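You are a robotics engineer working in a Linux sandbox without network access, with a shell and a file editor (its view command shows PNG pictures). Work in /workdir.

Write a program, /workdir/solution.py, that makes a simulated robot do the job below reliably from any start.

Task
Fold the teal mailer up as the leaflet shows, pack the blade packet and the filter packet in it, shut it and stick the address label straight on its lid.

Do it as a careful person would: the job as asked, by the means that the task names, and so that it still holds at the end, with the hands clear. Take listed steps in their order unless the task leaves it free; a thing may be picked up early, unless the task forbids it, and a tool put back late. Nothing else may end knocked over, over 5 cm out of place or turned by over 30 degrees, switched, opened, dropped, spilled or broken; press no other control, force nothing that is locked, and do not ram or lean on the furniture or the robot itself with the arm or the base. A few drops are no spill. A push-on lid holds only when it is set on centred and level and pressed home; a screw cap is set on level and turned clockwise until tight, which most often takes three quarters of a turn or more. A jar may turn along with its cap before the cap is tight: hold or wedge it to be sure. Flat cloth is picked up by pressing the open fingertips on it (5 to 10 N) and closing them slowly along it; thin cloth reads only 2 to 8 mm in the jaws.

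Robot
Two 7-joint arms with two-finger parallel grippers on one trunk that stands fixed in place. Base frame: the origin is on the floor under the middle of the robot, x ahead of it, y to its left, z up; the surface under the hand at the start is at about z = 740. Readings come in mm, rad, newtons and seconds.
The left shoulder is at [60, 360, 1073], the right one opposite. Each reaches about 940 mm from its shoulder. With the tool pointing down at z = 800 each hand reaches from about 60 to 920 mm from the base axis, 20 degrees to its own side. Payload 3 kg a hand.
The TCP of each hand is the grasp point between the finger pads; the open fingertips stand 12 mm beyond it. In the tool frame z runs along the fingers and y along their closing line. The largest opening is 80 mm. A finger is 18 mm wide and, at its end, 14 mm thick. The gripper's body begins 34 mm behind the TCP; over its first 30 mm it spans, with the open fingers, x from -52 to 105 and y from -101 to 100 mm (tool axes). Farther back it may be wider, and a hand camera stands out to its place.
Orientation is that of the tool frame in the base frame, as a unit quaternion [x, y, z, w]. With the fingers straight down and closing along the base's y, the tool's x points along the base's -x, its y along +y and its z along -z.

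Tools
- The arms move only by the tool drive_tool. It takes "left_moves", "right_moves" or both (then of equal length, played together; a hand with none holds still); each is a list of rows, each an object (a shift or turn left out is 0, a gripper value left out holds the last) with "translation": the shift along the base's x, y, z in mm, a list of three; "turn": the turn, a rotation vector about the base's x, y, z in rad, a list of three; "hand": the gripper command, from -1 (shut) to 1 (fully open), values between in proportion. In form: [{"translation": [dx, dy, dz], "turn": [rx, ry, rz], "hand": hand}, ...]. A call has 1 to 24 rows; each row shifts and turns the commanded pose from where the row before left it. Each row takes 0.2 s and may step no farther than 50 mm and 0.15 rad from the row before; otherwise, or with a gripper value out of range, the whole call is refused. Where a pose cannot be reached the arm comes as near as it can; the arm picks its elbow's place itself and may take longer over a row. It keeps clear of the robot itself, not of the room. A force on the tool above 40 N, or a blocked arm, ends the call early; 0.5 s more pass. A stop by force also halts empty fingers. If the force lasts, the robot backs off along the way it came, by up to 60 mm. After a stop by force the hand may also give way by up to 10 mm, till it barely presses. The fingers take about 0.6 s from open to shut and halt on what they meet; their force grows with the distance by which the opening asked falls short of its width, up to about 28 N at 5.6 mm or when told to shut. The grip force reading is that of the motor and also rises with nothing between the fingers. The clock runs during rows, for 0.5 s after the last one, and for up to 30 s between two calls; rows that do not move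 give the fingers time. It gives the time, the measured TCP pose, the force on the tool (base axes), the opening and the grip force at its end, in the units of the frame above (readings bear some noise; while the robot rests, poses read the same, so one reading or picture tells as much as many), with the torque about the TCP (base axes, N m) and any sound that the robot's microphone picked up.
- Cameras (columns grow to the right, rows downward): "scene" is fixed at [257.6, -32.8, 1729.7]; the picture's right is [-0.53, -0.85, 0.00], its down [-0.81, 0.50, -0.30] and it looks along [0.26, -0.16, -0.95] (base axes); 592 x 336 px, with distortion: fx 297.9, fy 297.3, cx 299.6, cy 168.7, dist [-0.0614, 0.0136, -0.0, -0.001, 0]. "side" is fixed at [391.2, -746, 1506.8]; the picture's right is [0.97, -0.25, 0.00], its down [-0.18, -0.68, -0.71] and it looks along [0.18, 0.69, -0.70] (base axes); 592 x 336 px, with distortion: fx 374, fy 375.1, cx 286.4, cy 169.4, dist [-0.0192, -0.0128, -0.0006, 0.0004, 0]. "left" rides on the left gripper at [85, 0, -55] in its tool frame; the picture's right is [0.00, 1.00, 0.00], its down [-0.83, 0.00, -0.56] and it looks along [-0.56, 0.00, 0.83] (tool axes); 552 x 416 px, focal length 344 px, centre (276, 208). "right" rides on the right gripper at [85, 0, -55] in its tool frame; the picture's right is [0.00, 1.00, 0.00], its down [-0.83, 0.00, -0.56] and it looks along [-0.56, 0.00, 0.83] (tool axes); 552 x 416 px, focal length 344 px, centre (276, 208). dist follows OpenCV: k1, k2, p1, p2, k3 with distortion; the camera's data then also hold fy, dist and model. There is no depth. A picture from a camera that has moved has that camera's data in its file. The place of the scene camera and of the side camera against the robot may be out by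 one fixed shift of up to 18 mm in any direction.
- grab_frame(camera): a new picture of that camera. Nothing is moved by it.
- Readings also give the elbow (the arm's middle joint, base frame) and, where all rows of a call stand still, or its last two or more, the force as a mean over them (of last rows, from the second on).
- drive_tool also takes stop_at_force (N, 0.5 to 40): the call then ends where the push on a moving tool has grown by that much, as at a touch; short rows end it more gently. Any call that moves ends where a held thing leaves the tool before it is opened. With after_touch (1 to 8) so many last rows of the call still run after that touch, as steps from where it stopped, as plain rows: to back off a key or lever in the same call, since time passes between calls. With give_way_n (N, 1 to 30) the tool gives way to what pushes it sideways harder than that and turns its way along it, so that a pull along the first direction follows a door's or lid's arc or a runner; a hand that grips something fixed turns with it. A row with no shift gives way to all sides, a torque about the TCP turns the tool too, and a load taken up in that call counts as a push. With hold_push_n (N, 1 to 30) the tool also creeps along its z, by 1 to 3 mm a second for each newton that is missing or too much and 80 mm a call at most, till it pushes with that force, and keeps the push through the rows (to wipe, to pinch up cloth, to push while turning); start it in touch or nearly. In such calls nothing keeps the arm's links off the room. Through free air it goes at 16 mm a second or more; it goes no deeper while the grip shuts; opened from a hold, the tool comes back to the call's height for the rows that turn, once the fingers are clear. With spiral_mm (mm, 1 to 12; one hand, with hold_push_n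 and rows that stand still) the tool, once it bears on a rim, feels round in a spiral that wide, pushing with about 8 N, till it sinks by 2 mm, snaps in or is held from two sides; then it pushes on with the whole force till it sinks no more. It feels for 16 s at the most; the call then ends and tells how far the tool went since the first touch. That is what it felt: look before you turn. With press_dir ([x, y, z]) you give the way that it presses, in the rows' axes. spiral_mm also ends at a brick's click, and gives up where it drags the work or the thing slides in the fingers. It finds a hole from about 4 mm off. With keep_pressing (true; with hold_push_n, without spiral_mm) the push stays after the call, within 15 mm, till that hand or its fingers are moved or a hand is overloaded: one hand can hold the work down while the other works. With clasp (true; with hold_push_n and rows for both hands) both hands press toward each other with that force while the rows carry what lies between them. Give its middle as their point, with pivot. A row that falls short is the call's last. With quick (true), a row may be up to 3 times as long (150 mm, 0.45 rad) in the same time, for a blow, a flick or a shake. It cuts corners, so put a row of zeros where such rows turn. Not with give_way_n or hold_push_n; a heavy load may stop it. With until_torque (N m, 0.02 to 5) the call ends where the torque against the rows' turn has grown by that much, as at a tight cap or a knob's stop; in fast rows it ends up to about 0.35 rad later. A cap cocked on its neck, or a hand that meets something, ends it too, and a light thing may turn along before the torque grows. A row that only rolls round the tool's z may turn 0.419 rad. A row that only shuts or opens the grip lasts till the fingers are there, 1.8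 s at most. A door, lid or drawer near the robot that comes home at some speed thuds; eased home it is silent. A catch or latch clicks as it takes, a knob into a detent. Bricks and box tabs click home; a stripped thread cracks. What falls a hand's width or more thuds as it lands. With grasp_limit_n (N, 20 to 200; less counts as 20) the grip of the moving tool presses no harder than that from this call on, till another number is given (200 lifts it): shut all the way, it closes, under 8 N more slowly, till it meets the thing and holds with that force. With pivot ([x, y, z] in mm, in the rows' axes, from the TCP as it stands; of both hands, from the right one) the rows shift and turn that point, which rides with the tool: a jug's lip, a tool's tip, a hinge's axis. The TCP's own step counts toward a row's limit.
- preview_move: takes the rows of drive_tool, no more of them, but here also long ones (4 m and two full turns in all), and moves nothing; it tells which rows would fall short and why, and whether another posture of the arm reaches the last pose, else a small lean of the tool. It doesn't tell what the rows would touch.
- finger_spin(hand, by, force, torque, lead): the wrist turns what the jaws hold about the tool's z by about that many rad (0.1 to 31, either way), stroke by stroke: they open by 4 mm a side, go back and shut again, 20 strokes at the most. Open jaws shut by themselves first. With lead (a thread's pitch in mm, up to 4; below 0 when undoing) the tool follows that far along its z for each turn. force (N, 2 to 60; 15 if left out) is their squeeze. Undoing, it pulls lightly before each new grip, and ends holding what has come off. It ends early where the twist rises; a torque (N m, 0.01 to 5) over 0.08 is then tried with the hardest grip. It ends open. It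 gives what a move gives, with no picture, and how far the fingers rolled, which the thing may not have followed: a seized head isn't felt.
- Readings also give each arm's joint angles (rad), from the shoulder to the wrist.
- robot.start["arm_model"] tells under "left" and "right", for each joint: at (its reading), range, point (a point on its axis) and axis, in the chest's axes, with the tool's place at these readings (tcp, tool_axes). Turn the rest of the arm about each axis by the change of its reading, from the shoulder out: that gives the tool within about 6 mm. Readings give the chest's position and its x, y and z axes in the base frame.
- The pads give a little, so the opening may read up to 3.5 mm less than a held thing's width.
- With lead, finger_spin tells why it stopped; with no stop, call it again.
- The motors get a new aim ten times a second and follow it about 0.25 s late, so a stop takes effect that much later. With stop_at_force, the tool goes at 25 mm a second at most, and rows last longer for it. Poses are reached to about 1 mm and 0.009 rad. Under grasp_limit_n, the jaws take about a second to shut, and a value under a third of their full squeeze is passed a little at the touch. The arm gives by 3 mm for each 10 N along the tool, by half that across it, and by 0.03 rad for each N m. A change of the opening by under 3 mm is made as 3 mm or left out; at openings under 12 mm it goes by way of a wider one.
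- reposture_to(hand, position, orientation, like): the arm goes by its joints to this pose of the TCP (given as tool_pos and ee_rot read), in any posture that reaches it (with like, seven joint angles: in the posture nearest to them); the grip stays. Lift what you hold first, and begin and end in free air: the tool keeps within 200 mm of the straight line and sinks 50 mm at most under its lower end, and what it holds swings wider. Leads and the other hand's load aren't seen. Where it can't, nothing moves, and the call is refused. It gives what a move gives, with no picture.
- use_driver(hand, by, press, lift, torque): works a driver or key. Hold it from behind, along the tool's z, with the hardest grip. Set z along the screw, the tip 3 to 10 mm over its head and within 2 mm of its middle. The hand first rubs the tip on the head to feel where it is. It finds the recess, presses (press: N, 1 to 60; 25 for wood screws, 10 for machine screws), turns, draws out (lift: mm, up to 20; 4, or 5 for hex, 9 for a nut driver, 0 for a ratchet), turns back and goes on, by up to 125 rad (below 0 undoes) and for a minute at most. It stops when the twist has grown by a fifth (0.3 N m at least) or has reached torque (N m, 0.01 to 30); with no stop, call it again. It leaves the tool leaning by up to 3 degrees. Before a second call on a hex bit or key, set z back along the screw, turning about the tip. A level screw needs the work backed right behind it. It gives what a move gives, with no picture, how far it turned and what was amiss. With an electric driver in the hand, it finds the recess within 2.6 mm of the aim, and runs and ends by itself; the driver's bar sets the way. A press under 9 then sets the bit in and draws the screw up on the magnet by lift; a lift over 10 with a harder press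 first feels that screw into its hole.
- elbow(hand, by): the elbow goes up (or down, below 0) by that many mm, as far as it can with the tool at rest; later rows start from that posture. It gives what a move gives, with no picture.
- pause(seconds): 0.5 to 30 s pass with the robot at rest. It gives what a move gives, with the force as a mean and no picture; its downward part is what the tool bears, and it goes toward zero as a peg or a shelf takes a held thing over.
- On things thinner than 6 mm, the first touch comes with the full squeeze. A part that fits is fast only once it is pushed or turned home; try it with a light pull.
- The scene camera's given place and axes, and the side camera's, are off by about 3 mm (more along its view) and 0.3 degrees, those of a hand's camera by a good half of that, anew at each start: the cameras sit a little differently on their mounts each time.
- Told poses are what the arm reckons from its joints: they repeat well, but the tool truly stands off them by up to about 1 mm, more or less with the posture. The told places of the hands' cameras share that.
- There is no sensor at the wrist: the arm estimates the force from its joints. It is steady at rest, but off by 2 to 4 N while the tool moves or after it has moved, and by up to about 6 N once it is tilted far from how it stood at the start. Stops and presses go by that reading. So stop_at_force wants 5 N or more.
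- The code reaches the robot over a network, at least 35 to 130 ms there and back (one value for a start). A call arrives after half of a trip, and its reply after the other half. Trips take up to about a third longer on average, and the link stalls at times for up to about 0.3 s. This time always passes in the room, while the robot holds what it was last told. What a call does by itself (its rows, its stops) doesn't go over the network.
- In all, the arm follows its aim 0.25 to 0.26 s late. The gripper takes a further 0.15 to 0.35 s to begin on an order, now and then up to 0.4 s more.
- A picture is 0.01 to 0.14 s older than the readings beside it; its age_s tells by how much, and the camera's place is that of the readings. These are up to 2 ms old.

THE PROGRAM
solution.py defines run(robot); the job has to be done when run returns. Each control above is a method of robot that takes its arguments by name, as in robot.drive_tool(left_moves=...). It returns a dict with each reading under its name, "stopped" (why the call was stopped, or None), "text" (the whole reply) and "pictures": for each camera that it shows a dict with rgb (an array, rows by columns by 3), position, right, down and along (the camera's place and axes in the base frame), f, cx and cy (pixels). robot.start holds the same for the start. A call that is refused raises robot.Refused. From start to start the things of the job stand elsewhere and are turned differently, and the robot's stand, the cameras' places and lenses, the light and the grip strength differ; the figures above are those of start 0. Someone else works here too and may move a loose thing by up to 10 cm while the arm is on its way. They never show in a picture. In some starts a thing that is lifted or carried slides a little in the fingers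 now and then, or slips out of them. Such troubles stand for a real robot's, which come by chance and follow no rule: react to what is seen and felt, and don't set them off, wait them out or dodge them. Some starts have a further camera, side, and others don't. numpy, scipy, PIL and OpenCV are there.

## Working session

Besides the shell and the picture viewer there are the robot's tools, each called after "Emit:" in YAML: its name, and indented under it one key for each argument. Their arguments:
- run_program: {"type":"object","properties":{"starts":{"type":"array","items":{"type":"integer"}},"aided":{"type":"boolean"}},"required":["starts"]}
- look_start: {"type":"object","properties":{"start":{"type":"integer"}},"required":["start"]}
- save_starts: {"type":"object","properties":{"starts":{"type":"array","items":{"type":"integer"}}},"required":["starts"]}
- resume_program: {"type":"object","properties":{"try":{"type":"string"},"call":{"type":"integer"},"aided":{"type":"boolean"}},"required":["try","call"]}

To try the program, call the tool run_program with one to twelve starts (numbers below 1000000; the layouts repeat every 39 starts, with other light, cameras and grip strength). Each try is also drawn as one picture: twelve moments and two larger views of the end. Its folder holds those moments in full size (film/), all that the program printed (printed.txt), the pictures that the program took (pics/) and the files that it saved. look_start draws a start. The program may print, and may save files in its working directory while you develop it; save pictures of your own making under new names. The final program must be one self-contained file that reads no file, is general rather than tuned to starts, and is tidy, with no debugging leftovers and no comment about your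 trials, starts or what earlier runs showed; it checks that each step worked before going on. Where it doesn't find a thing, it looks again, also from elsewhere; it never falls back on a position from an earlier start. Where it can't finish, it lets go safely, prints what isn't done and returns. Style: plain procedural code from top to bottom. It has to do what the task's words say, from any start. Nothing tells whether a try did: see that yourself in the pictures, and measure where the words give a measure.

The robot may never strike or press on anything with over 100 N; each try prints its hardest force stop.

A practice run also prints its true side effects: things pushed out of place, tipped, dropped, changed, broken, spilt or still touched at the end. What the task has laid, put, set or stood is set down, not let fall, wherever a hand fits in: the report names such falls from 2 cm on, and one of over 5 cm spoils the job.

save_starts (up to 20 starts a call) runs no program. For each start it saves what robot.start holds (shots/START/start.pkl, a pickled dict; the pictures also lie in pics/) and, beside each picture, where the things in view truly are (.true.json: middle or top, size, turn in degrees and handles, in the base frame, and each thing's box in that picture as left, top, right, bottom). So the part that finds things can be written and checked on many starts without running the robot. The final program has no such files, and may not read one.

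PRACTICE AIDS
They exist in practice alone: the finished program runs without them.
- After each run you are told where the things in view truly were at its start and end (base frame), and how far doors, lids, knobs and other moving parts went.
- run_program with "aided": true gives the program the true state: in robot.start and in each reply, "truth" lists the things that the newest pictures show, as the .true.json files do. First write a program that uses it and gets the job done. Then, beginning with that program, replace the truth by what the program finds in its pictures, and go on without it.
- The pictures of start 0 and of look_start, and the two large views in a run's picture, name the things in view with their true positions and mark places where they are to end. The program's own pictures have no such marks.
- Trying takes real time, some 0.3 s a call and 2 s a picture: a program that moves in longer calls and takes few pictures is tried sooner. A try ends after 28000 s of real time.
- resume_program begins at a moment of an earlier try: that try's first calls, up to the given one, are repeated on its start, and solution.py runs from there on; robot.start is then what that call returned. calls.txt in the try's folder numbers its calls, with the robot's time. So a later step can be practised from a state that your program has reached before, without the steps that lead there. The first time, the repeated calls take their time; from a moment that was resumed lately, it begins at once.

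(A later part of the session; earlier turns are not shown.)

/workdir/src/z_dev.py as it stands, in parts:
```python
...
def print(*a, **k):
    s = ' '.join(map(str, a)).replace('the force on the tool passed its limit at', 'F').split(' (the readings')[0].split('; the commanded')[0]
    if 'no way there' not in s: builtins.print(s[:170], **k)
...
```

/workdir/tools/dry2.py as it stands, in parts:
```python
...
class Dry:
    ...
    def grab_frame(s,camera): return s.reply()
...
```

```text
truly, parts that move: teal mailer left inner wall turns from 90 (shut) to 0 (open) degrees: 0 at the start, 0 to 109.7 on the way, 91 at the end; teal mailer left wall top turns from 90 (shut) to 0 (open) degrees: 0 at the start, 0 to 99.2 on the way, 88.3 at the end; teal mailer left back ear turns from 90 (shut) to 0 (open) degrees: 0 at the start, -0.6 to 135 on the way, 89.5 at the end; teal mailer left lid wing turns from 90 (shut) to 0 (open) degrees: 0 at the start, 0 to 155.3 on the way, 92.1 at the end; teal mailer left outer wall turns from 90 (shut) to 0 (open) degrees: -0 at the start, -0 to 90.4 on the way, 89.5 at the end; teal mailer right front ear turns from 90 (shut) to 0 (open) degrees: -0 at the start, -59.4 to 150.3 on the way, 89.5 at the end; teal mailer left front ear turns from 90 (shut) to 0 (open) degrees: -0 at the start, -58.9 to 152.2 on the way, 89.5 at the end; teal mailer front wall turns from 90 (shut) to 0 (open) degrees: 0 at the start, 0 to 155.1 on the way, 89.2 at the end
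Trying from elsewhere: reposture_to was refused: it found no way there; nothing moved
Trouble with packing the filter packet: stopped in row 2 (left hand): the held thing left the tool; the commanded pose is now the measured one
The mailer is folded, packed, shut and labelled.

start 828: the program ran to its end; ended at 1088 s after 520 calls; force stops 0; side effects: none; picture: runs/082_start828/film.png
truly, at the start (base frame, mm): teal mailer middle [422.0, -48.0, 741.0], turned -100.0 degrees; blade packet middle [518.0, 232.0, 748.0], turned -61.0 degrees; teal mailer inside top [426.0, -49.0, 743.0], turned -100.0 degrees; filter packet middle [640.0, 225.0, 748.0], turned 93.0 degrees; address label middle [580.0, -328.0, 815.0], turned -100.0 degrees; label feeder middle [624.0, -336.0, 777.0], turned -100.0 degrees; teal mailer right lid wing middle [567.0, -175.0, 741.0], turned to 0.0 degrees (shut 90.0, open 0.0); teal mailer right back ear middle [483.0, -170.0, 741.0], turned to 0.0 degrees (shut 90.0, open 0.0); mailer leaflet middle [779.0, -90.0, 885.0], turned -90.0 degrees; teal mailer lid middle [584.0, -78.0, 741.0], turned to -0.0 degrees (shut 90.0, open 0.0); teal mailer tuck flap middle [660.0, -92.0, 741.0], turned to -0.0 degrees (shut 90.0, open 0.0); teal mailer back wall middle [504.0, -63.0, 741.0], turned to -0.0 degrees (shut 90.0, open 0.0); teal mailer right wall top middle [395.0, -196.0, 741.0], turned to 0.0 degrees (shut 90.0, open 0.0); teal mailer right outer wall middle [401.0, -164.0, 741.0], turned to -0.0 degrees (shut 90.0, open 0.0); teal mailer right inner wall middle [389.0, -227.0, 741.0], turned to 0.0 degrees (shut 90.0, open 0.0); teal mailer left inner wall middle [455.0, 130.0, 741.0], turned to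 0.0 degrees (shut 90.0, open 0.0)
truly, at the end (base frame, mm): teal mailer middle [479.0, -41.0, 741.0], turned 87.0 degrees; blade packet middle [449.0, -42.0, 751.0], turned -93.0 degrees; teal mailer inside top [475.0, -41.0, 743.0], turned 87.0 degrees; filter packet middle [494.0, -43.0, 751.0], turned -93.0 degrees; address label middle [476.0, -22.0, 799.0], turned -93.0 degrees; teal mailer left wall top middle [474.0, -127.0, 800.0], turned to 88.3 degrees (shut 90.0, open 0.0); teal mailer right wall top middle [484.0, 44.0, 800.0], turned to 88.7 degrees (shut 90.0, open 0.0); label feeder middle [624.0, -336.0, 777.0], turned -100.0 degrees; teal mailer right outer wall middle [484.0, 47.0, 771.0], turned to 89.5 degrees (shut 90.0, open 0.0); teal mailer left outer wall middle [474.0, -130.0, 771.0], turned to 89.5 degrees (shut 90.0, open 0.0); teal mailer left lid wing middle [473.0, -118.0, 776.0], turned to 91.1 degrees (shut 90.0, open 0.0); teal mailer right lid wing middle [482.0, 35.0, 776.0], turned to 91.8 degrees (shut 90.0, open 0.0); teal mailer right inner wall middle [483.0, 40.0, 771.0], turned to 90.6 degrees (shut 90.0, open 0.0); teal mailer left inner wall middle [474.0, -123.0, 771.0], turned to 91.0 degrees (shut 90.0, open 0.0); teal mailer left front ear middle [504.0, -128.0, 769.0], turned to 89.5 degrees (shut 90.0, open 0.0); teal mailer right back ear middle [454.0, 45.0, 769.0], turned to 89.5 degrees (shut 90.0, open 0.0)
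truly, parts that move: teal mailer right lid wing turns from 90 (shut) to 0 (open) degrees: 0 at the start, 0 to 154.5 on the way, 91.8 at the end; teal mailer right back ear turns from 90 (shut) to 0 (open) degrees: 0 at the start, -1 to 135.4 on the way, 89.5 at the end; teal mailer lid turns from 90 (shut) to 0 (open) degrees: -0 at the start, -132.5 to 91.5 on the way, 91.4 at the end; teal mailer tuck flap turns from 90 (shut) to 0 (open) degrees: -0 at the start, -17 to 172 on the way, 88.2 at the end; teal mailer back wall turns from 90 (shut) to 0 (open) degrees: -0 at the start, -0.1 to 136.7 on the way, 91.1 at the end; teal mailer right wall top turns from 90 (shut) to 0 (open) degrees: 0 at the start, -0.6 to 99 on the way, 88.7 at the end; teal mailer right outer wall turns from 90 (shut) to 0 (open) degrees: -0 at the start, -1.9 to 90.4 on the way, 89.5 at the end; teal mailer right inner wall turns from 90 (shut) to 0 (open) degrees: 0 at the start, -0.4 to 109.3 on the way, 90.6 at the end
The mailer is folded, packed, shut and labelled.
```

```bash
cd /workdir; sed -n '1,/^def fold_wing/p' src/c_steps.py; ls runs/082_start847; sed -n 36,75p runs/082_start847/calls.txt | cut -c1-220
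```

```text
# ---------------------------------------------------------------- moving the mailer

def mid_lane(yaw):
    """The pose at which the flat blank, turned to this yaw, lies in the middle of the free part of the table."""
    corners = placed(vec(0, 0, yaw), [corner for *_, outline in PANELS.values() for corner in outline])
    middle = (corners.min(0) + corners.max(0)) / 2
    return vec(S['edge'] + 188 - middle[0], S['lane'] - middle[1], yaw)


def route(goal, turn):
    """The poses through which the mailer goes to the goal while it turns by so much."""
    yaw = S['pose']['mailer'][2]
    if abs(turn) < 10:
        return [goal]
    return [mid_lane(yaw + k * turn) for k in np.linspace(0, 1, int(abs(turn) / 12) + 2)] + [goal]


def riding(hand, poses, lift=0):
    """The waypoints that keep a hand in its place on the mailer as that goes through these poses."""
    p, R, way = tip(hand), attitude(hand), []
    for pose in poses:
        use_frame(pose)
        way.append(at(p + raised(lift), R))
    use_frame(S['pose']['mailer'])
    return way


def now_at(pose):
    S['pose']['mailer'] = vec(*pose)
    use_frame(pose)


def feeder_rim():
    corners = placed(S['pose']['feeder'], [(-60, 59), (-60, -59), (-25, -83), (25, -83), (60, -59), (60, 59)])
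    return np.concatenate([np.linspace(a, b, 20) for a, b in zip(corners, np.roll(corners, 1, 0))])


def feeder_reach(x0, x1):
    """The largest y that the feeder and its label take up between these two x."""
    x, y = feeder_rim().T
    return max(y[(x > x0) & (x < x1)], default=-1000)


def room_for_caging():
    u, v, _ = np.array([to_frame(vec(x, y, TABLE)) for x, y in feeder_rim()]).T
    u, v = u * side('right'), np.abs(v - 125)
    return not ((u < 250) & (v < 35) | (u < 168) & (v < 118)).any()


def skim(hands):
    """Feel for the table with the fingertips and leave them just clear of it, lower than the card's top."""
    def height(hand):
        return tip(hand)[2] + attitude(hand).apply(finger_points())[:, 2].min()

    move({hand: shifted(hand, raised(-2 - height(hand))) for hand in hands}, step=0.8, rest=2)
    take_aim(hands)
    S['pressing'].update(hands)
    if max(map(height, hands)) > 2.2:
        raise Trouble('a finger has come down on the card')
    level = {hand: tip(hand) + raised(1.4) for hand in hands}
    move({hand: shifted(hand, raised(5)) for hand in hands}, rest=1)
    move({hand: at(level[hand], attitude(hand)) for hand in hands}, step=0.8)


def nudge_from_feeder():
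    """Push the flat blank away from the feeder by the end of a back ear, with the hand leaning clear of the feeder."""
    s = side('right')
    R = tool(0, 30, 180, s)
    stand_by('left', *to_base((0, 60, 0))[:2], 380)
    arrive('right', vec(s * 152, 72, 110), R, 0, NUDGING, out=0)
    check_still_there()
    move({'right': at(vec(s * 152, 72, 7), R)}, step=20)
    skim(['right'])
    move({'right': shifted('right', (-s * 68, 0, 0))}, step=8)
    move({'right': [shifted('right', (s * 3, 0, 5)), shifted('right', raised(100))]})
    now_at((*to_base((-s * 60, 0, 0))[:2], S['pose']['mailer'][2]))


def push_flat(goal):
    """Cage the flat blank between fingertips in the notches behind its back ears, and slide it."""
    R = {hand: tool(0, s=side(hand)) for hand in HANDS}

    def in_notches(u, v, z):
        return {hand: at(vec(side(hand) * u, v, z), R[hand], 0) for hand in HANDS}

    for hand in HANDS:
        repose(hand, in_notches(160, 125, 220)[hand], CAGING)
    move(in_notches(132, 125, 110))
    check_still_there()
    move(in_notches(132, 125, 4), step=20, rest=1)
    skim(HANDS)
    move({hand: at(vec(side(hand) * 122, 121.5, tip(hand)[2]), R[hand]) for hand in HANDS}, step=5)
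    slack = 1.5 if goal[2] < 0 else 4.5
    poses = route(goal + (18, 0, 0), wrap(goal[2] - S['pose']['mailer'][2])) + [goal - (slack, 0, 0)]
    move({hand: riding(hand, poses) for hand in HANDS}, step=7, turn=0.05)
    now_at(goal)
    move({hand: [shifted(hand, (side(hand) * 4, 0, 3)), shifted(hand, (side(hand) * 4, 0, 100))] for hand in HANDS})


def carry(hand, goal, lift=12, turn=0):
    """Lift the pinched mailer a little and set it down at the goal."""
    way = [shifted(hand, raised(lift))] + riding(hand, route(goal, turn), lift)
    move({hand: way}, step=15, turn=0.09, rest=2)
    now_at(goal)
    move({hand: shifted(hand, raised(-lift))}, step=6, rest=2)
    check_card(hand)


def turn_round(hand, panel, goal):
    """Turn the mailer end for end by its raised front wall or tuck flap."""
    s = side(hand)
    spot = (-s * 40, -91) if panel == 'front' else (-s * 30, 247)
    lean, posture = (20, TURNING) if S['edge'] < 440 else (6, TURNING_FAR)
    slope = 90 - S['folds']['front'] if panel == 'front' else S['folds']['tuck'] - 90
    pinch(hand, on_panel(panel, S['folds'], spot), about_u(slope) * tool(180, lean, 0, s), posture, out=0)
    way = -OUTWARD[hand]
    carry(hand, goal, 20, way * ((goal[2] - S['pose']['mailer'][2]) * way % 360))
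    let_go(hand)


def pinch_front(hand, u):
    s, fold = side(hand), S['folds']['front']
    p = on_panel('front', S['folds'], (s * u, -88))
    pinch(hand, p, about_u(90 - fold) * tool(0, 26, 0, s), PINCHING_WALL)


def pinch_tuck(hand, u, lean, posture):
    s, slope = side(hand), sum(S['folds'][name] for name in ('back', 'lid', 'tuck'))
    pinch(hand, on_panel('tuck', S['folds'], (s * u, 240)), about_u(slope - 90) * tool(0, lean, 0, s), posture)


def nearer_hand():
    return 'left' if S['lane'] > 0 else 'right'


def bring(x, y, yaw, within=(5, 12, 3)):
    """Have the mailer at this pose, by whatever handle it offers so far."""
    def miss():
        dx, dy, turn = vec(x, y, yaw) - S['pose']['mailer']
        return vec(dx, dy, wrap(turn))

    aim = vec(x, y, yaw)
    for _ in range(6):
        before = np.abs(miss())
        if (before <= within).all():
            return
        handle = 'front' if S['folds']['front'] > 60 else 'tuck' if S['folds']['tuck'] > 60 else None
        if handle is None:
            push_flat(aim) if room_for_caging() else nudge_from_feeder()
        elif before[2] > 90:
            turn_round(nearer_hand(), handle, aim)
        else:
            pinch_front('left', 45) if handle == 'front' else pinch_tuck('left', 20, 20, PINCHING_TUCK)
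            carry('left', aim)
            let_go('left')
        look()
        if max(*before, *np.abs(miss())) < 20:
            aim = aim + 0.7 * miss()
    if (np.abs(miss()) > within).any():
        raise Trouble('the mailer does not go where it is put')


# ---------------------------------------------------------------- folding

def bring_over_edge(panel, within=(3, 12, 3)):
    """Have the front wall or the tuck flap overhang the table's edge, and leave room before the robot's stand."""
    end = S['edge'] - min(26, S['edge'] - STAND - 82)
    bring(*((end + 110.3, S['lane'], -90) if panel == 'front' else (end + 267.7, S['lane'], 90)), within)


def fold_at_edge(panel):
    """Fold the front wall or the tuck flap up from below, where it overhangs the table's edge."""
    bring_over_edge(panel)
    holder = nearer_hand()
    hand = OTHER[holder]
    e, hold, end, most = (-1, 28, -110.3, 137) if panel == 'front' else (1, 146.6, 267.7, 176)
    u, R = 32 * side(hand), tool(-90 * e, 44, 90 * e)
    low = R if S['edge'] > STAND + 125 else tool(-90 * e, 32, 90 * e)

    def under(fold):
        turned = low if fold < 10 else R
        return touching(panel, {panel: fold}, (u, end - e * np.interp(fold, (0, 25), (5, 11))), turned), turned

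    def sweep(folds, step):
        move({hand: [at(*under(fold)) for fold in folds]}, step, rest=2)

    entry = under(0)[0] + (0, 4 * e, 0)
    arrive(hand, entry + low.apply([0, 0, -110]), low, 0, UNDER_EDGE)
    hold_down(holder, (12 * side(holder), hold), tool(90 * e, 42, -90 * e), 80, 24, HOLDING_FAR)
    S['hoped'] = {panel: 92, ('front ear', 1): -29, ('front ear', -1): -29} if panel == 'front' else {panel: 104}
    move({hand: at(entry, low)}, step=12)
    sweep(np.linspace(0, 60, 9), 8)
    sweep(np.linspace(60, most, 13), 10)
    if panel == 'front':
        sweep((145, 152, 159, 163), 2.5)
    dwell(16)
    sweep(np.linspace(max(most, 150), 80 if panel == 'front' else 93, 11), 10)
    move({hand: [shifted(hand, (0, 25 * e, 10)), shifted(hand, (40 * side(hand), 40 * e, 120))],
          holder: [shifted(holder, raised(30)), shifted(holder, raised(120))]})
    look()


def fold_wing(hand):
calls.txt
film
film.png
pics
printed.txt
solution.py
36 59.4 s grab_frame
37 59.5 s grab_frame
38 62.6 s drive_tool
39 65.1 s drive_tool
40 66.1 s drive_tool
41 67.0 s drive_tool
42 68.2 s drive_tool
43 71.3 s drive_tool
44 72.8 s drive_tool
45 74.1 s drive_tool
46 75.7 s drive_tool
47 76.8 s drive_tool
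48 78.6 s reposture_to
49 81.6 s reposture_to
50 83.6 s drive_tool
51 83.6 s grab_frame
52 83.7 s grab_frame
53 89.6 s reposture_to
54 90.7 s reposture_to
55 92.1 s drive_tool
56 92.1 s grab_frame
57 92.2 s grab_frame
58 95.7 s reposture_to
59 98.6 s reposture_to
60 99.9 s drive_tool
61 99.9 s grab_frame
62 100.0 s grab_frame
63 103.0 s drive_tool
64 104.5 s drive_tool
65 105.5 s drive_tool
66 107.1 s drive_tool
67 108.2 s drive_tool
68 110.4 s reposture_to
69 113.8 s reposture_to
70 116.0 s drive_tool
71 116.0 s grab_frame
72 116.0 s grab_frame
73 118.5 s reposture_to
74 119.4 s reposture_to
75 120.7 s drive_tool
```

View /workdir/runs/082_start847/film.png

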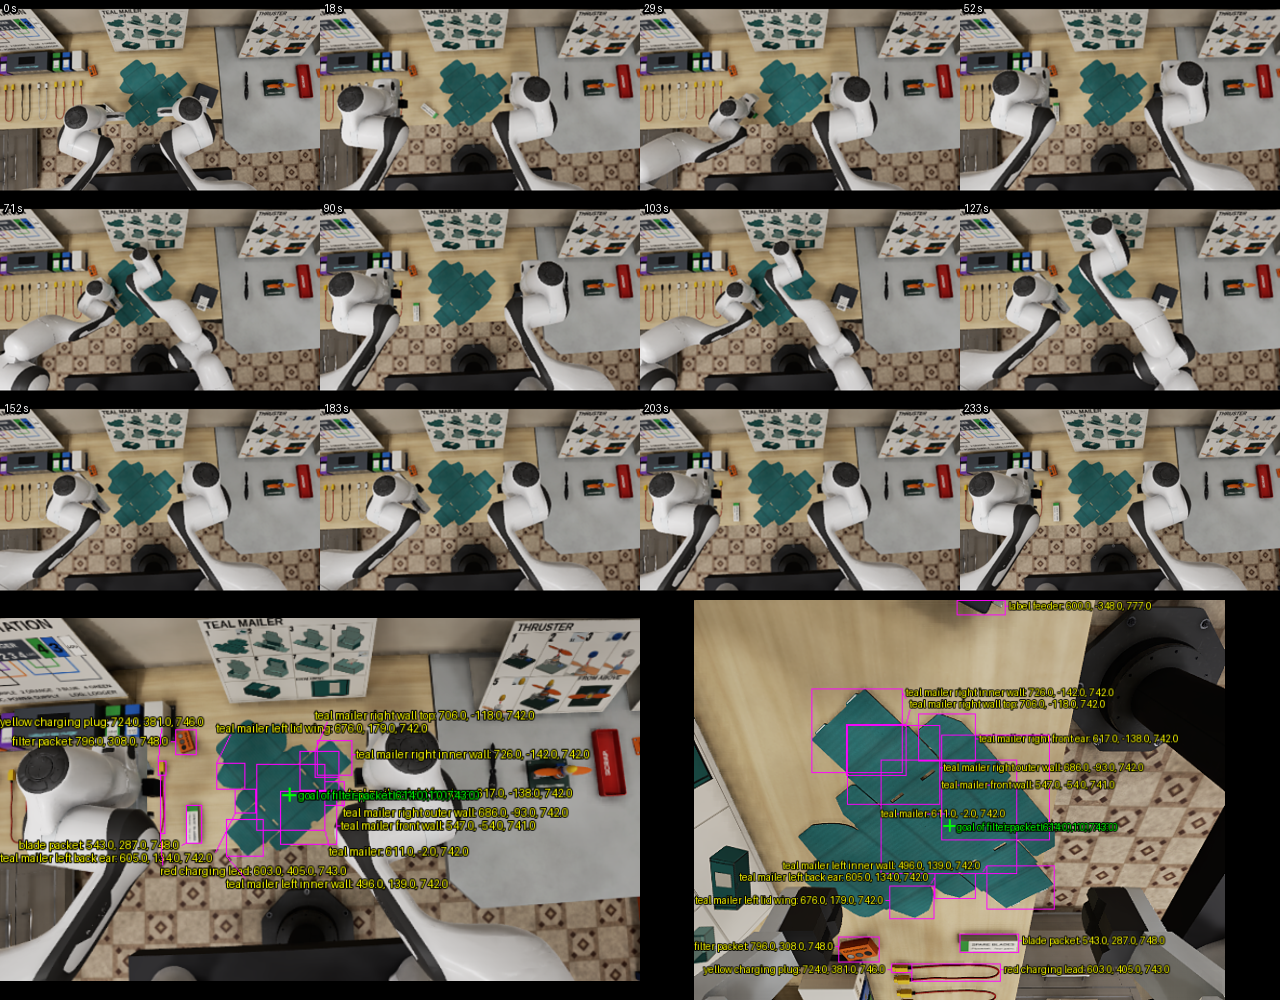

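```bash
cd /workdir; cat > /tmp/stop.py <<'EOF'

def fold_wing(hand): raise SystemExit
_hold_down = hold_down
def hold_down(*a):
    raise SystemExit
_run2 = run
def run(robot):
    try: _run2(robot)
    except SystemExit: print('test end')
EOF
tools/mkdev /tmp/stop.py; cat tools/L
```

```text
1949 solution.py
#!/bin/bash
awk -v a=$2 -v b=$3 '$1>=a && $1<=b' /workdir/runs/$1/log.txt | sed 's/ q[-0-9.,]*//g' | cut -c1-${4:-190}
```

Emit:
run_program:
  starts: [847,816,820]
  aided: true

```text
start 847: the program ran to its end; ended at 118 s after 71 calls; force stops 0; side effects: none; picture: runs/083_start847/film.png
truly, at the start (base frame, mm): teal mailer middle [602.0, -66.0, 741.0], turned -54.0 degrees; blade packet middle [546.0, 209.0, 748.0], turned 49.0 degrees; teal mailer inside top [605.0, -64.0, 743.0], turned -54.0 degrees; filter packet middle [796.0, 308.0, 748.0], turned -163.0 degrees; address label middle [559.0, -330.0, 815.0], turned -114.0 degrees; teal mailer left inner wall middle [495.0, 80.0, 741.0], turned to 0.0 degrees (shut 90.0, open 0.0); teal mailer front wall middle [535.0, -115.0, 741.0], turned to 0.0 degrees (shut 90.0, open 0.0); teal mailer left wall top middle [514.0, 55.0, 741.0], turned to -0.0 degrees (shut 90.0, open 0.0); teal mailer right front ear middle [600.0, -202.0, 741.0], turned to -0.0 degrees (shut 90.0, open 0.0); teal mailer left back ear middle [604.0, 70.0, 741.0], turned to 0.0 degrees (shut 90.0, open 0.0); teal mailer left outer wall middle [533.0, 29.0, 741.0], turned to -0.0 degrees (shut 90.0, open 0.0); label feeder middle [600.0, -348.0, 777.0], turned -114.0 degrees; teal mailer right outer wall middle [671.0, -161.0, 741.0], turned to -0.0 degrees (shut 90.0, open 0.0); teal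 mailer left front ear middle [472.0, -27.0, 741.0], turned to -0.0 degrees (shut 90.0, open 0.0); teal mailer left lid wing middle [677.0, 110.0, 741.0], turned to 0.0 degrees (shut 90.0, open 0.0); teal mailer right wall top middle [690.0, -187.0, 741.0], turned to 0.0 degrees (shut 90.0, open 0.0)
truly, at the end (base frame, mm): teal mailer middle [552.0, 24.0, 742.0], turned -91.0 degrees; blade packet middle [541.0, 285.0, 748.0], turned 180.0 degrees; teal mailer inside top [556.0, 24.0, 743.0], turned -91.0 degrees; filter packet middle [796.0, 308.0, 748.0], turned -163.0 degrees; address label middle [559.0, -330.0, 815.0], turned -114.0 degrees; teal mailer front wall middle [470.0, 26.0, 741.0], turned to -0.0 degrees (shut 90.0, open 0.0); teal mailer right front ear middle [469.0, -83.0, 742.0], turned to 0.1 degrees (shut 90.0, open 0.0); teal mailer left front ear middle [473.0, 134.0, 742.0], turned to 0.1 degrees (shut 90.0, open 0.0); teal mailer right outer wall middle [550.0, -93.0, 742.0], turned to 0.0 degrees (shut 90.0, open 0.0); teal mailer right wall top middle [550.0, -126.0, 742.0], turned to 0.0 degrees (shut 90.0, open 0.0); teal mailer right inner wall middle [549.0, -157.0, 742.0], turned to -0.0 degrees (shut 90.0, open 0.0); teal mailer left outer wall middle [555.0, 142.0, 742.0], turned to 0.0 degrees (shut 90.0, open 0.0); teal mailer left wall top middle [555.0, 174.0, 742.0], turned to 0.0 degrees (shut 90.0, open 0.0); teal mailer back wall middle [636.0, 23.0, 742.0], turned to -0.0 degrees (shut 90.0, open 0.0); teal mailer right back ear middle [632.0, -86.0, 742.0], turned to 0.0 degrees (shut 90.0, open 0.0); teal mailer left inner wall middle [556.0, 206.0, 742.0], turned to 0.0 degrees (shut 90.0, open 0.0)
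truly, parts that move: teal mailer left inner wall turns from 90 (shut) to 0 (open) degrees: 0 at the start, 0 to 0 on the way, 0 at the end; teal mailer front wall turns from 90 (shut) to 0 (open) degrees: 0 at the start, 0 to 0 on the way, -0 at the end; teal mailer left wall top turns from 90 (shut) to 0 (open) degrees: -0 at the start, -0 to -0 on the way, 0 at the end; teal mailer right front ear turns from 90 (shut) to 0 (open) degrees: -0 at the start, -0 to 0.1 on the way, 0.1 at the end; teal mailer left back ear turns from 90 (shut) to 0 (open) degrees: 0 at the start, 0 to 0 on the way, 0 at the end; teal mailer left outer wall turns from 90 (shut) to 0 (open) degrees: -0 at the start, -0 to 0.1 on the way, 0 at the end; teal mailer right outer wall turns from 90 (shut) to 0 (open) degrees: -0 at the start, -0 to -0 on the way, 0 at the end; teal mailer left front ear turns from 90 (shut) to 0 (open) degrees: -0 at the start, -0 to 0.1 on the way, 0.1 at the end
11 18s edge 468 [603. -67. -54.] e(1 -1 -0) mount [-0.9  0.7] [0.3 0.5]
37 58s bring_over_e (605 -66 -54) e(3 0 0) m0.51  
test end

start 816: the program ran to its end; ended at 153 s after 102 calls; force stops 0; side effects: none; picture: runs/083_start816/film.png
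truly, at the start (base frame, mm): teal mailer middle [439.0, -127.0, 741.0], turned -111.0 degrees; blade packet middle [549.0, 205.0, 748.0], turned 154.0 degrees; teal mailer inside top [442.0, -129.0, 743.0], turned -111.0 degrees; filter packet middle [663.0, 175.0, 748.0], turned -29.0 degrees; address label middle [549.0, -392.0, 815.0], turned -101.0 degrees; teal mailer left inner wall middle [504.0, 42.0, 741.0], turned to 0.0 degrees (shut 90.0, open 0.0); label feeder middle [593.0, -400.0, 777.0], turned -101.0 degrees; teal mailer right back ear middle [475.0, -258.0, 741.0], turned to 0.0 degrees (shut 90.0, open 0.0); teal mailer left wall top middle [493.0, 12.0, 741.0], turned to 0.0 degrees (shut 90.0, open 0.0); teal mailer right lid wing middle [557.0, -279.0, 741.0], turned to 0.0 degrees (shut 90.0, open 0.0); yellow charging plug middle [574.0, 331.0, 746.0], turned -90.0 degrees; teal mailer right wall top middle [384.0, -267.0, 741.0], turned to 0.0 degrees (shut 90.0, open 0.0); teal mailer right outer wall middle [396.0, -237.0, 741.0], turned to -0.0 degrees (shut 90.0, open 0.0); teal mailer right inner wall middle [373.0, -297.0, 741.0], turned to 0.0 degrees (shut 90.0, open 0.0); teal mailer left outer wall middle [481.0, -18.0, 741.0], turned to -0.0 degrees (shut 90.0, open 0.0); teal mailer back wall middle [516.0, -158.0, 741.0], turned to -0.0 degrees (shut 90.0, open 0.0)
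truly, at the end (base frame, mm): teal mailer middle [400.0, -62.0, 742.0], turned -91.0 degrees; blade packet middle [389.0, 200.0, 748.0], turned 180.0 degrees; teal mailer inside top [404.0, -62.0, 743.0], turned -91.0 degrees; filter packet middle [618.0, 203.0, 748.0], turned 0.0 degrees; address label middle [549.0, -392.0, 815.0], turned -101.0 degrees; teal mailer front wall middle [317.0, -60.0, 741.0], turned to 0.0 degrees (shut 90.0, open 0.0); teal mailer left front ear middle [320.0, 48.0, 742.0], turned to 0.0 degrees (shut 90.0, open 0.0); teal mailer right front ear middle [316.0, -169.0, 742.0], turned to 0.1 degrees (shut 90.0, open 0.0); teal mailer left outer wall middle [402.0, 56.0, 742.0], turned to 0.0 degrees (shut 90.0, open 0.0); teal mailer left wall top middle [402.0, 88.0, 742.0], turned to 0.0 degrees (shut 90.0, open 0.0); teal mailer left inner wall middle [403.0, 120.0, 742.0], turned to 0.0 degrees (shut 90.0, open 0.0); teal mailer right outer wall middle [398.0, -179.0, 742.0], turned to 0.0 degrees (shut 90.0, open 0.0); teal mailer right wall top middle [397.0, -212.0, 742.0], turned to 0.0 degrees (shut 90.0, open 0.0); teal mailer back wall middle [483.0, -63.0, 742.0], turned to -0.0 degrees (shut 90.0, open 0.0); teal mailer left back ear middle [483.0, 45.0, 742.0], turned to 0.0 degrees (shut 90.0, open 0.0); teal mailer right inner wall middle [397.0, -243.0, 742.0], turned to 0.0 degrees (shut 90.0, open 0.0)
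truly, parts that move: teal mailer left inner wall turns from 90 (shut) to 0 (open) degrees: 0 at the start, 0 to 0 on the way, 0 at the end; teal mailer right back ear turns from 90 (shut) to 0 (open) degrees: 0 at the start, 0 to 0 on the way, 0 at the end; teal mailer left wall top turns from 90 (shut) to 0 (open) degrees: 0 at the start, 0 to 0 on the way, 0 at the end; teal mailer right lid wing turns from 90 (shut) to 0 (open) degrees: 0 at the start, 0 to 0.1 on the way, -0 at the end; teal mailer right wall top turns from 90 (shut) to 0 (open) degrees: 0 at the start, 0 to 0 on the way, 0 at the end; teal mailer right outer wall turns from 90 (shut) to 0 (open) degrees: -0 at the start, -0 to -0 on the way, 0 at the end; teal mailer right inner wall turns from 90 (shut) to 0 (open) degrees: 0 at the start, 0 to 0 on the way, 0 at the end; teal mailer left outer wall turns from 90 (shut) to 0 (open) degrees: -0 at the start, -0 to -0 on the way, 0 at the end
11 17s edge 315 [ 439. -127. -111.] e(1 0 0) mount [-2.9 -0.4] [-1.2  0.6]
test end

start 820: the program ran to its end; ended at 168 s after 105 calls; force stops 0; side effects: none; picture: runs/083_start820/film.png
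truly, at the start (base frame, mm): teal mailer middle [495.0, -83.0, 741.0], turned -85.0 degrees; blade packet middle [776.0, 234.0, 748.0], turned 45.0 degrees; teal mailer inside top [499.0, -83.0, 743.0], turned -85.0 degrees; filter packet middle [784.0, 70.0, 748.0], turned -18.0 degrees; address label middle [674.0, -301.0, 815.0], turned -92.0 degrees; teal mailer right inner wall middle [513.0, -264.0, 741.0], turned to 0.0 degrees (shut 90.0, open 0.0); teal mailer right wall top middle [509.0, -232.0, 741.0], turned to 0.0 degrees (shut 90.0, open 0.0); teal mailer right outer wall middle [506.0, -200.0, 741.0], turned to -0.0 degrees (shut 90.0, open 0.0); label feeder middle [720.0, -303.0, 777.0], turned -92.0 degrees; teal mailer right front ear middle [424.0, -199.0, 741.0], turned to -0.0 degrees (shut 90.0, open 0.0); teal mailer right back ear middle [587.0, -184.0, 741.0], turned to 0.0 degrees (shut 90.0, open 0.0); teal mailer left back ear middle [566.0, 33.0, 741.0], turned to 0.0 degrees (shut 90.0, open 0.0); teal mailer left inner wall middle [478.0, 98.0, 741.0], turned to 0.0 degrees (shut 90.0, open 0.0); teal mailer left lid wing middle [650.0, 30.0, 741.0], turned to 0.0 degrees (shut 90.0, open 0.0); teal mailer left wall top middle [481.0, 66.0, 741.0], turned to 0.0 degrees (shut 90.0, open 0.0); teal mailer left outer wall middle [484.0, 34.0, 741.0], turned to -0.0 degrees (shut 90.0, open 0.0)
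truly, at the end (base frame, mm): teal mailer middle [500.0, 11.0, 742.0], turned -91.0 degrees; blade packet middle [491.0, 273.0, 748.0], turned 0.0 degrees; teal mailer inside top [504.0, 11.0, 743.0], turned -91.0 degrees; filter packet middle [636.0, 276.0, 748.0], turned 1.0 degrees; address label middle [674.0, -301.0, 815.0], turned -92.0 degrees; teal mailer front wall middle [417.0, 12.0, 741.0], turned to -0.0 degrees (shut 90.0, open 0.0); teal mailer right front ear middle [417.0, -97.0, 742.0], turned to 0.1 degrees (shut 90.0, open 0.0); teal mailer left front ear middle [420.0, 121.0, 742.0], turned to 0.0 degrees (shut 90.0, open 0.0); teal mailer right outer wall middle [498.0, -107.0, 742.0], turned to 0.0 degrees (shut 90.0, open 0.0); teal mailer right wall top middle [498.0, -139.0, 742.0], turned to 0.0 degrees (shut 90.0, open 0.0); teal mailer right inner wall middle [497.0, -171.0, 742.0], turned to -0.0 degrees (shut 90.0, open 0.0); teal mailer left outer wall middle [502.0, 128.0, 742.0], turned to 0.0 degrees (shut 90.0, open 0.0); teal mailer left wall top middle [503.0, 160.0, 742.0], turned to 0.0 degrees (shut 90.0, open 0.0); teal mailer back wall middle [583.0, 9.0, 742.0], turned to -0.0 degrees (shut 90.0, open 0.0); teal mailer right back ear middle [580.0, -99.0, 742.0], turned to 0.0 degrees (shut 90.0, open 0.0); teal mailer left inner wall middle [503.0, 192.0, 742.0], turned to 0.0 degrees (shut 90.0, open 0.0)
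truly, parts that move: teal mailer right inner wall turns from 90 (shut) to 0 (open) degrees: 0 at the start, 0 to 0 on the way, -0 at the end; teal mailer right wall top turns from 90 (shut) to 0 (open) degrees: 0 at the start, 0 to 0 on the way, 0 at the end; teal mailer right outer wall turns from 90 (shut) to 0 (open) degrees: -0 at the start, -0 to -0 on the way, 0 at the end; teal mailer right front ear turns from 90 (shut) to 0 (open) degrees: -0 at the start, -0 to 0.1 on the way, 0.1 at the end; teal mailer right back ear turns from 90 (shut) to 0 (open) degrees: 0 at the start, 0 to 0 on the way, 0 at the end; teal mailer left back ear turns from 90 (shut) to 0 (open) degrees: 0 at the start, 0 to 0 on the way, -0 at the end; teal mailer left inner wall turns from 90 (shut) to 0 (open) degrees: 0 at the start, 0 to 0 on the way, 0 at the end; teal mailer left lid wing turns from 90 (shut) to 0 (open) degrees: 0 at the start, 0 to 0 on the way, 0 at the end
11 17s edge 416 [496. -82. -85.] e(1 1 0) mount [-0.4  0.3] [-0.1 -1.2]
26 47s blade unseen m0.00
26 47s blade unseen m0.00
Trying from elsewhere: the blade packet is not to be seen
test end
```

```bash
cd /workdir; for s in 816 820; do echo == $s; awk 'NR>50 && NR<150 {printf "%s:%s%s ", $1, substr($4,1,1), $2}' runs/082_start$s/calls.txt; echo; done; tools/L 083_start816 60 102 150; tools/L 083_start847 38 50
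```

```text
== 816
51:d79.2 52:g79.3 53:g79.4 54:d82.5 55:d84.6 56:d85.6 57:d86.4 58:d88.7 59:d90.2 60:d91.2 61:r92.5 62:r94.7 63:d96.7 64:g96.8 65:g96.8 66:r99.4 67:r101.6 68:d103.1 69:g103.1 70:g103.2 71:d106.0 72:d108.2 73:d109.2 74:d109.9 75:d112.3 76:d113.7 77:d114.6 78:r115.6 79:r118.0 80:d120.0 81:g120.0 82:g120.1 83:r123.9 84:r126.1 85:d127.8 86:g127.8 87:g127.9 88:d130.9 89:d133.6 90:d134.6 91:d135.5 92:d136.7 93:d141.3 94:d142.6 95:d143.8 96:r145.7 97:r147.3 98:d149.2 99:g149.3 100:g149.3 101:r153.9 102:d155.8 103:r159.1 104:d160.2 105:d161.4 106:d163.2 107:d164.9 108:d167.5 109:d168.5 110:d169.9 111:d171.2 112:d172.4 113:d174.0 114:d175.3 115:r178.4 116:r181.8 117:d183.7 118:g183.8 119:g183.8 120:r191.0 121:r191.9 122:d193.3 123:g193.3 124:g193.4 125:r198.1 126:d199.5 127:r202.8 128:d204.1 129:d205.2 130:d207.0 131:d208.8 132:d211.3 133:d214.4 134:d218.1 135:d221.0 136:p237.5 137:d240.8 138:d242.2 139:d243.1 140:r246.1 141:r249.5 142:d251.4 143:g251.5 144:g251.5 145:r263.1 146:d264.1 147:d265.7 148:d267.8 149:d273.2 
== 820
51:g91.9 52:r95.3 53:r97.3 54:d98.8 55:g98.8 56:g98.9 57:d101.8 58:d104.0 59:d104.9 60:d105.7 61:d108.1 62:d109.4 63:d110.4 64:r112.1 65:r114.2 66:d116.3 67:g116.3 68:g116.4 69:r118.8 70:r120.9 71:d122.4 72:g122.4 73:g122.5 74:d125.7 75:d127.9 76:d128.8 77:d129.8 78:d132.2 79:d133.5 80:d134.5 81:r135.7 82:r137.8 83:d140.7 84:g140.8 85:g140.8 86:r144.2 87:r146.2 88:d147.8 89:g147.9 90:g148.0 91:d151.1 92:d153.7 93:d154.7 94:d155.4 95:d156.6 96:d159.5 97:d160.9 98:d162.1 99:r164.0 100:r165.8 101:d168.0 102:g168.0 103:g168.1 104:r173.1 105:d174.9 106:r178.5 107:d179.7 108:d180.8 109:d182.6 110:d184.4 111:d186.9 112:d190.0 113:d192.4 114:d193.8 115:d195.2 116:d196.2 117:d197.7 118:d199.0 119:r202.7 120:r206.1 121:d208.2 122:g208.3 123:g208.4 124:r217.2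 125:r218.1 126:d219.5 127:g219.5 128:g219.6 129:r222.5 130:r224.1 131:d225.8 132:g225.8 133:g225.9 134:d229.0 135:d231.5 136:d232.5 137:d233.3 138:d234.4 139:d235.8 140:d237.2 141:d238.5 142:r240.2 143:r242.0 144:d244.2 145:g244.2 146:g244.3 147:r249.3 148:d250.7 149:r254.2 
60 90s views_from_both_sides/rise:323 | r(146 72 201) F(1 -1 1) g0.0 | box(20 -3) y-109 z2 t0 |  
61 92s from_any/attempt:329 | l(-224 -42 310) F(0 1 0) g80.1 | box(20 -3) y-109 z2 t0 |  
62 94s from_any/attempt:329 | r(224 132 310) F(-0 -1 -1) g0.0 | box(20 -3) y-109 z2 t0 |  
63 96s attempt/views_from_both_sides:802 | l(-224 -42 310) F(-0 0 1) g80.1 | r(224 132 310) F(-0 -1 -1) g80.1 | box(20 -3) y-109 z2 t0 |  
66 99s from_any/attempt:329 | l(-359 -65 310) F(1 2 0) g80.1 | box(0 -0) y-109 z2 t0 |  
67 101s from_any/attempt:329 | r(152 72 200) F(-1 -1 1) g80.1 | box(0 -0) y-109 z2 t0 |  
68 102s nudge_from_feeder/arrive:342 | r(152 72 109) F(-0 -1 -0) g0.0 | box(0 -0) y-109 z2 t0 |  
71 105s bring/nudge_from_feeder:1093 | r(152 72 7) F(-1 -1 2) g0.0 | box(0 -0) y-109 z2 t0 |  
72 107s nudge_from_feeder/skim:1076 | r(152 72 4) F(2 -2 12) g0.0 | box(0 -0) y-109 z2 t0 |  
73 108s nudge_from_feeder/skim:1082 | r(152 72 6) F(-0 0 2) g0.0 | box(0 -0) y-109 z2 t0 |  
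74 109s nudge_from_feeder/skim:1083 | r(152 72 6) F(-0 -0 2) g0.0 | box(0 -0) y-109 z2 t0 |  
75 111s bring/nudge_from_feeder:1095 | r(84 72 7) F(1 -1 5) g0.0 | box(-43 -4) y-107 z2 t0 |  
76 112s bring/nudge_from_feeder:1096 | r(85 72 106) F(-0 1 1) g0.0 | box(-42 -4) y-107 z2 t0 |  
77 113s views_from_both_sides/rise:323 | r(145 73 200) F(-1 0 -0) g0.0 | box(18 -4) y-107 z2 t0 |  
78 114s from_any/attempt:329 | l(-227 -34 310) F(-0 -0 1) g80.1 | box(18 -4) y-107 z2 t0 |  
79 117s from_any/attempt:329 | r(227 123 310) F(-0 -0 1) g0.0 | box(18 -4) y-107 z2 t0 |  
80 119s attempt/views_from_both_sides:802 | l(-227 -34 310) F(-1 0 1) g80.1 | r(227 123 310) F(-1 -0 1) g79.8 | box(18 -4) y-107 z2 t0 |  
83 122s from_any/attempt:329 | l(-160 125 220) F(1 -0 0) g80.1 | box(0 -0) y-107 z2 t0 |  
84 124s from_any/attempt:329 | r(160 126 220) F(1 0 1) g79.8 | box(0 -0) y-107 z2 t0 |  
85 126s bring/push_flat:1109 | l(-133 125 110) F(0 2 -0) g0.0 | r(132 124 110) F(-2 0 0) g0.0 | box(0 -0) y-107 z2 t0 |  
88 128s bring/push_flat:1111 | l(-132 126 3) F(0 1 0) g0.0 | r(132 125 4) F(-1 -1 1) g0.0 | box(0 -0) y-107 z2 t0 |  
89 131s push_flat/skim:1076 | l(-133 126 0) F(-2 -0 7) g0.0 | r(132 124 0) F(0 -3 9) g0.0 | box(0 -0) y-107 z2 t0 |  
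90 132s push_flat/skim:1082 | l(-132 125 3) F(0 2 1) g0.0 | r(132 125 2) F(-1 0 1) g0.0 | box(0 -0) y-107 z2 t0 |  
91 133s push_flat/skim:1083 | l(-132 126 2) F(-0 2 1) g0.0 | r(132 125 2) F(-1 -0 1) g0.0 | box(0 -0) y-107 z2 t0 |  
92 134s bring/push_flat:1113 | l(-121 121 2) F(1 0 -1) g0.0 | r(123 122 2) F(-0 0 0) g0.0 | box(0 -0) y-107 z2 t0 |  
93 139s bring/push_flat:1116 | l(-122 24 2) F(-0 1 1) g0.0 | r(112 94 2) F(-0 0 2) g0.0 | box(31 -55) y-91 z2 t0 |  
94 140s bring/push_flat:1118 | l(-125 119 101) F(-0 1 0) g0.0 | r(126 120 101) F(-1 0 1) g0.0 | box(2 -0) y-91 z2 t0 |  
95 141s views_from_both_sides/rise:323 | l(-126 119 199) F(1 2 0) g0.0 | r(126 119 200) F(-0 -2 1) g0.0 | box(2 -0) y-91 z2 t0 |  
96 143s from_any/attempt:329 | l(-240 45 310) F(0 1 0) g0.0 | box(2 -0) y-91 z2 t0 |  
97 145s from_any/attempt:329 | r(240 45 311) F(-0 0 1) g0.0 | box(2 -0) y-91 z2 t0 |  
98 147s attempt/views_from_both_sides:802 | l(-240 45 310) F(0 1 0) g79.8 | r(240 45 311) F(-0 1 1) g79.8 | box(2 -0) y-91 z2 t0 |  
101 151s from_any/attempt:329 | l(-92 -186 199) F(0 2 -0) g79.8 | box(-0 -0) y-91 z2 t0 |  
102 153s fold_at_edge/arrive:342 | l(-32 -185 62) F(-0 1 2) g0.0 | box(-0 -0) y-91 z2 t0 |  
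38 61s bring/push_flat:1111 | l(-132 125 3) F(-1 -1 -1) g0.0 | r(132 125 4) F(1 -2 0) g0.0 | box(-1 -0) y-54 z1 t0 |  
39 64s push_flat/skim:1076 | l(-132 125 1) F(-2 -2 7) g0.0 | r(132 125 0) F(0 -5 6) g0.0 | box(-1 -0) y-54 z1 t0 |  
40 64s push_flat/skim:1082 | l(-132 125 2) F(-0 -0 -0) g0.0 | r(132 125 2) F(1 -2 -0) g0.0 | box(-1 -0) y-54 z1 t0 |  
41 65s push_flat/skim:1083 | l(-132 125 2) F(-0 -0 -0) g0.0 | r(132 125 2) F(1 -2 -0) g0.0 | box(-1 -0) y-54 z1 t0 |  
42 66s bring/push_flat:1113 | l(-121 121 2) F(-1 -0 -0) g0.0 | r(122 122 2) F(1 -1 -0) g0.0 | box(-1 -0) y-54 z1 t0 |  
43 72s bring/push_flat:1116 | l(-154 198 2) F(-2 1 -2) g0.0 | r(72 108 3) F(-2 0 2) g0.0 | box(-35 5) y-60 z2 t0 |  
44 75s bring/push_flat:1116 | l(-134 183 2) F(0 1 -1) g0.0 | r(63 39 3) F(2 1 1) g0.0 | box(-50 -18) y-73 z2 t0 |  
45 76s bring/push_flat:1118 | l(-126 119 103) F(-1 -0 0) g0.0 | r(126 119 102) F(1 -1 -1) g0.0 | box(64 6) y-73 z2 t0 |  
46 78s views_from_both_sides/rise:323 | l(-127 119 200) F(0 -1 -2) g0.0 | r(126 119 200) F(1 -0 -2) g0.0 | box(64 6) y-73 z2 t0 |  
47 79s from_any/attempt:329 | l(-240 45 310) F(1 1 -0) g0.0 | box(64 6) y-73 z2 t0 |  
48 81s from_any/attempt:329 | r(240 45 310) F(-1 -1 -1) g0.0 | box(64 7) y-73 z2 t0 |  
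49 84s attempt/views_from_both_sides:802 | l(-240 45 310) F(-0 -0 1) g80.0 | r(240 45 310) F(-1 -1 -1) g79.6 | box(64 7) y-73 z2 t0 |  
```

```bash
cd /workdir; cat > solution.py <<'EOF'
def run(robot):
    print(robot.start['text'][:1500])
    for c in ('scene', 'left', 'right'):
        robot.grab_frame(camera=c)
EOF
```

```text
(no output)
```

Emit:
resume_program:
  try: "082_start816"
  call: 109
  aided: true

```text
start 816: the program ran to its end; ended at 169 s after 3 calls; force stops 1, the hardest at 40 N; side effects: spares box is still touched; picture: runs/084_start816/film.png
truly, at the start (base frame, mm): teal mailer middle [439.0, -127.0, 741.0], turned -111.0 degrees; blade packet middle [549.0, 205.0, 748.0], turned 154.0 degrees; teal mailer inside top [442.0, -129.0, 743.0], turned -111.0 degrees; filter packet middle [663.0, 175.0, 748.0], turned -29.0 degrees; address label middle [549.0, -392.0, 815.0], turned -101.0 degrees; teal mailer left inner wall middle [504.0, 42.0, 741.0], turned to 0.0 degrees (shut 90.0, open 0.0); label feeder middle [593.0, -400.0, 777.0], turned -101.0 degrees; teal mailer right back ear middle [475.0, -258.0, 741.0], turned to 0.0 degrees (shut 90.0, open 0.0); teal mailer left wall top middle [493.0, 12.0, 741.0], turned to 0.0 degrees (shut 90.0, open 0.0); teal mailer right lid wing middle [557.0, -279.0, 741.0], turned to 0.0 degrees (shut 90.0, open 0.0); yellow charging plug middle [574.0, 331.0, 746.0], turned -90.0 degrees; teal mailer right wall top middle [384.0, -267.0, 741.0], turned to 0.0 degrees (shut 90.0, open 0.0); teal mailer right outer wall middle [396.0, -237.0, 741.0], turned to -0.0 degrees (shut 90.0, open 0.0); teal mailer right inner wall middle [373.0, -297.0, 741.0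], turned to 0.0 degrees (shut 90.0, open 0.0); teal mailer left outer wall middle [481.0, -18.0, 741.0], turned to -0.0 degrees (shut 90.0, open 0.0); teal mailer back wall middle [516.0, -158.0, 741.0], turned to -0.0 degrees (shut 90.0, open 0.0)
truly, at the end (base frame, mm): teal mailer middle [401.0, -61.0, 741.0], turned -91.0 degrees; blade packet middle [388.0, 199.0, 748.0], turned 180.0 degrees; teal mailer inside top [405.0, -61.0, 743.0], turned -91.0 degrees; filter packet middle [619.0, 203.0, 748.0], turned 0.0 degrees; address label middle [549.0, -392.0, 815.0], turned -101.0 degrees; teal mailer front wall middle [319.0, -60.0, 742.0], turned to 1.2 degrees (shut 90.0, open 0.0); teal mailer back wall middle [484.0, -62.0, 742.0], turned to 0.0 degrees (shut 90.0, open 0.0); teal mailer left front ear middle [322.0, 49.0, 742.0], turned to 0.1 degrees (shut 90.0, open 0.0); teal mailer right back ear middle [481.0, -171.0, 742.0], turned to 0.1 degrees (shut 90.0, open 0.0); teal mailer right outer wall middle [399.0, -178.0, 742.0], turned to 0.1 degrees (shut 90.0, open 0.0); teal mailer left back ear middle [485.0, 46.0, 742.0], turned to 0.0 degrees (shut 90.0, open 0.0); teal mailer lid middle [566.0, -64.0, 742.0], turned to -0.0 degrees (shut 90.0, open 0.0); teal mailer left outer wall middle [403.0, 57.0, 742.0], turned to 0.0 degrees (shut 90.0, open 0.0); teal mailer right front ear middle [318.0, -168.0, 742.0], turned to 0.1 degrees (shut 90.0, open 0.0); teal mailer right wall top middle [399.0, -211.0, 742.0], turned to 0.0 degrees (shut 90.0, open 0.0); teal mailer right lid wing middle [565.0, -162.0, 742.0], turned to 0.0 degrees (shut 90.0, open 0.0)
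truly, parts that move: teal mailer left inner wall turns from 90 (shut) to 0 (open) degrees: 0 at the start, 0 to 0 on the way, 0 at the end; teal mailer right back ear turns from 90 (shut) to 0 (open) degrees: 0 at the start, 0 to 0.1 on the way, 0.1 at the end; teal mailer left wall top turns from 90 (shut) to 0 (open) degrees: 0 at the start, 0 to 0 on the way, 0 at the end; teal mailer right lid wing turns from 90 (shut) to 0 (open) degrees: 0 at the start, 0 to 0 on the way, 0 at the end; teal mailer right wall top turns from 90 (shut) to 0 (open) degrees: 0 at the start, 0 to 0 on the way, 0 at the end; teal mailer right outer wall turns from 90 (shut) to 0 (open) degrees: -0 at the start, -0 to 0.1 on the way, 0.1 at the end; teal mailer right inner wall turns from 90 (shut) to 0 (open) degrees: 0 at the start, 0 to 0 on the way, 0 at the end; teal mailer left outer wall turns from 90 (shut) to 0 (open) degrees: -0 at the start, -0 to -0 on the way, 0 at the end
time: 168.5
left_tool_pos: [285.9, -28.2, 730.8]
left_ee_rot: [0.927, -0.007, 0.375, 0.002]
left_ft_force: [0.9, -1.0, 0.6]
left_ft_torque: [0.09, -0.02, -0.06]
left_finger_gap: 0.0
left_finger_force: 14.7
left_joint angles: [1.222, 0.55, -0.026, 2.398, -1.752, 0.7, -0.274]
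left_elbow: [142.1, 139.1, 1299.0]
right_tool_pos: [437.1, -73.3, 757.6]
right_ee_rot: [0.006, 0.933, 0.002, -0.359]
right_ft_force: [-0.9, 0.8, 3.2]
right_ft_torque: [0.09, -0.3, 0.24]
right_finger_gap: 79.8
right_finger_force: 0.1
right_joint angles: [0.737, 0.709, -0.222, 1.932, 0.518, 1.246, 0.176]
right_elbow: [270.0, -194.0, 1260.9]
left joints allow a turn about the tool's z of: [0.698, -0.698]
chest position: [-0.1, 0.1, 1073.0]
chest axes: [[1.0, 0.0, 0.0], [0.0, 1.0, -0.0001], [0.0, 0.0001, 1.0]]
stops so far: 1, the hardest at 40 N
stopped in row 3 (right hand): the force on the tool passed its limit at 40 N (the readings are from after the stop); the commanded pose is now the measured one
```

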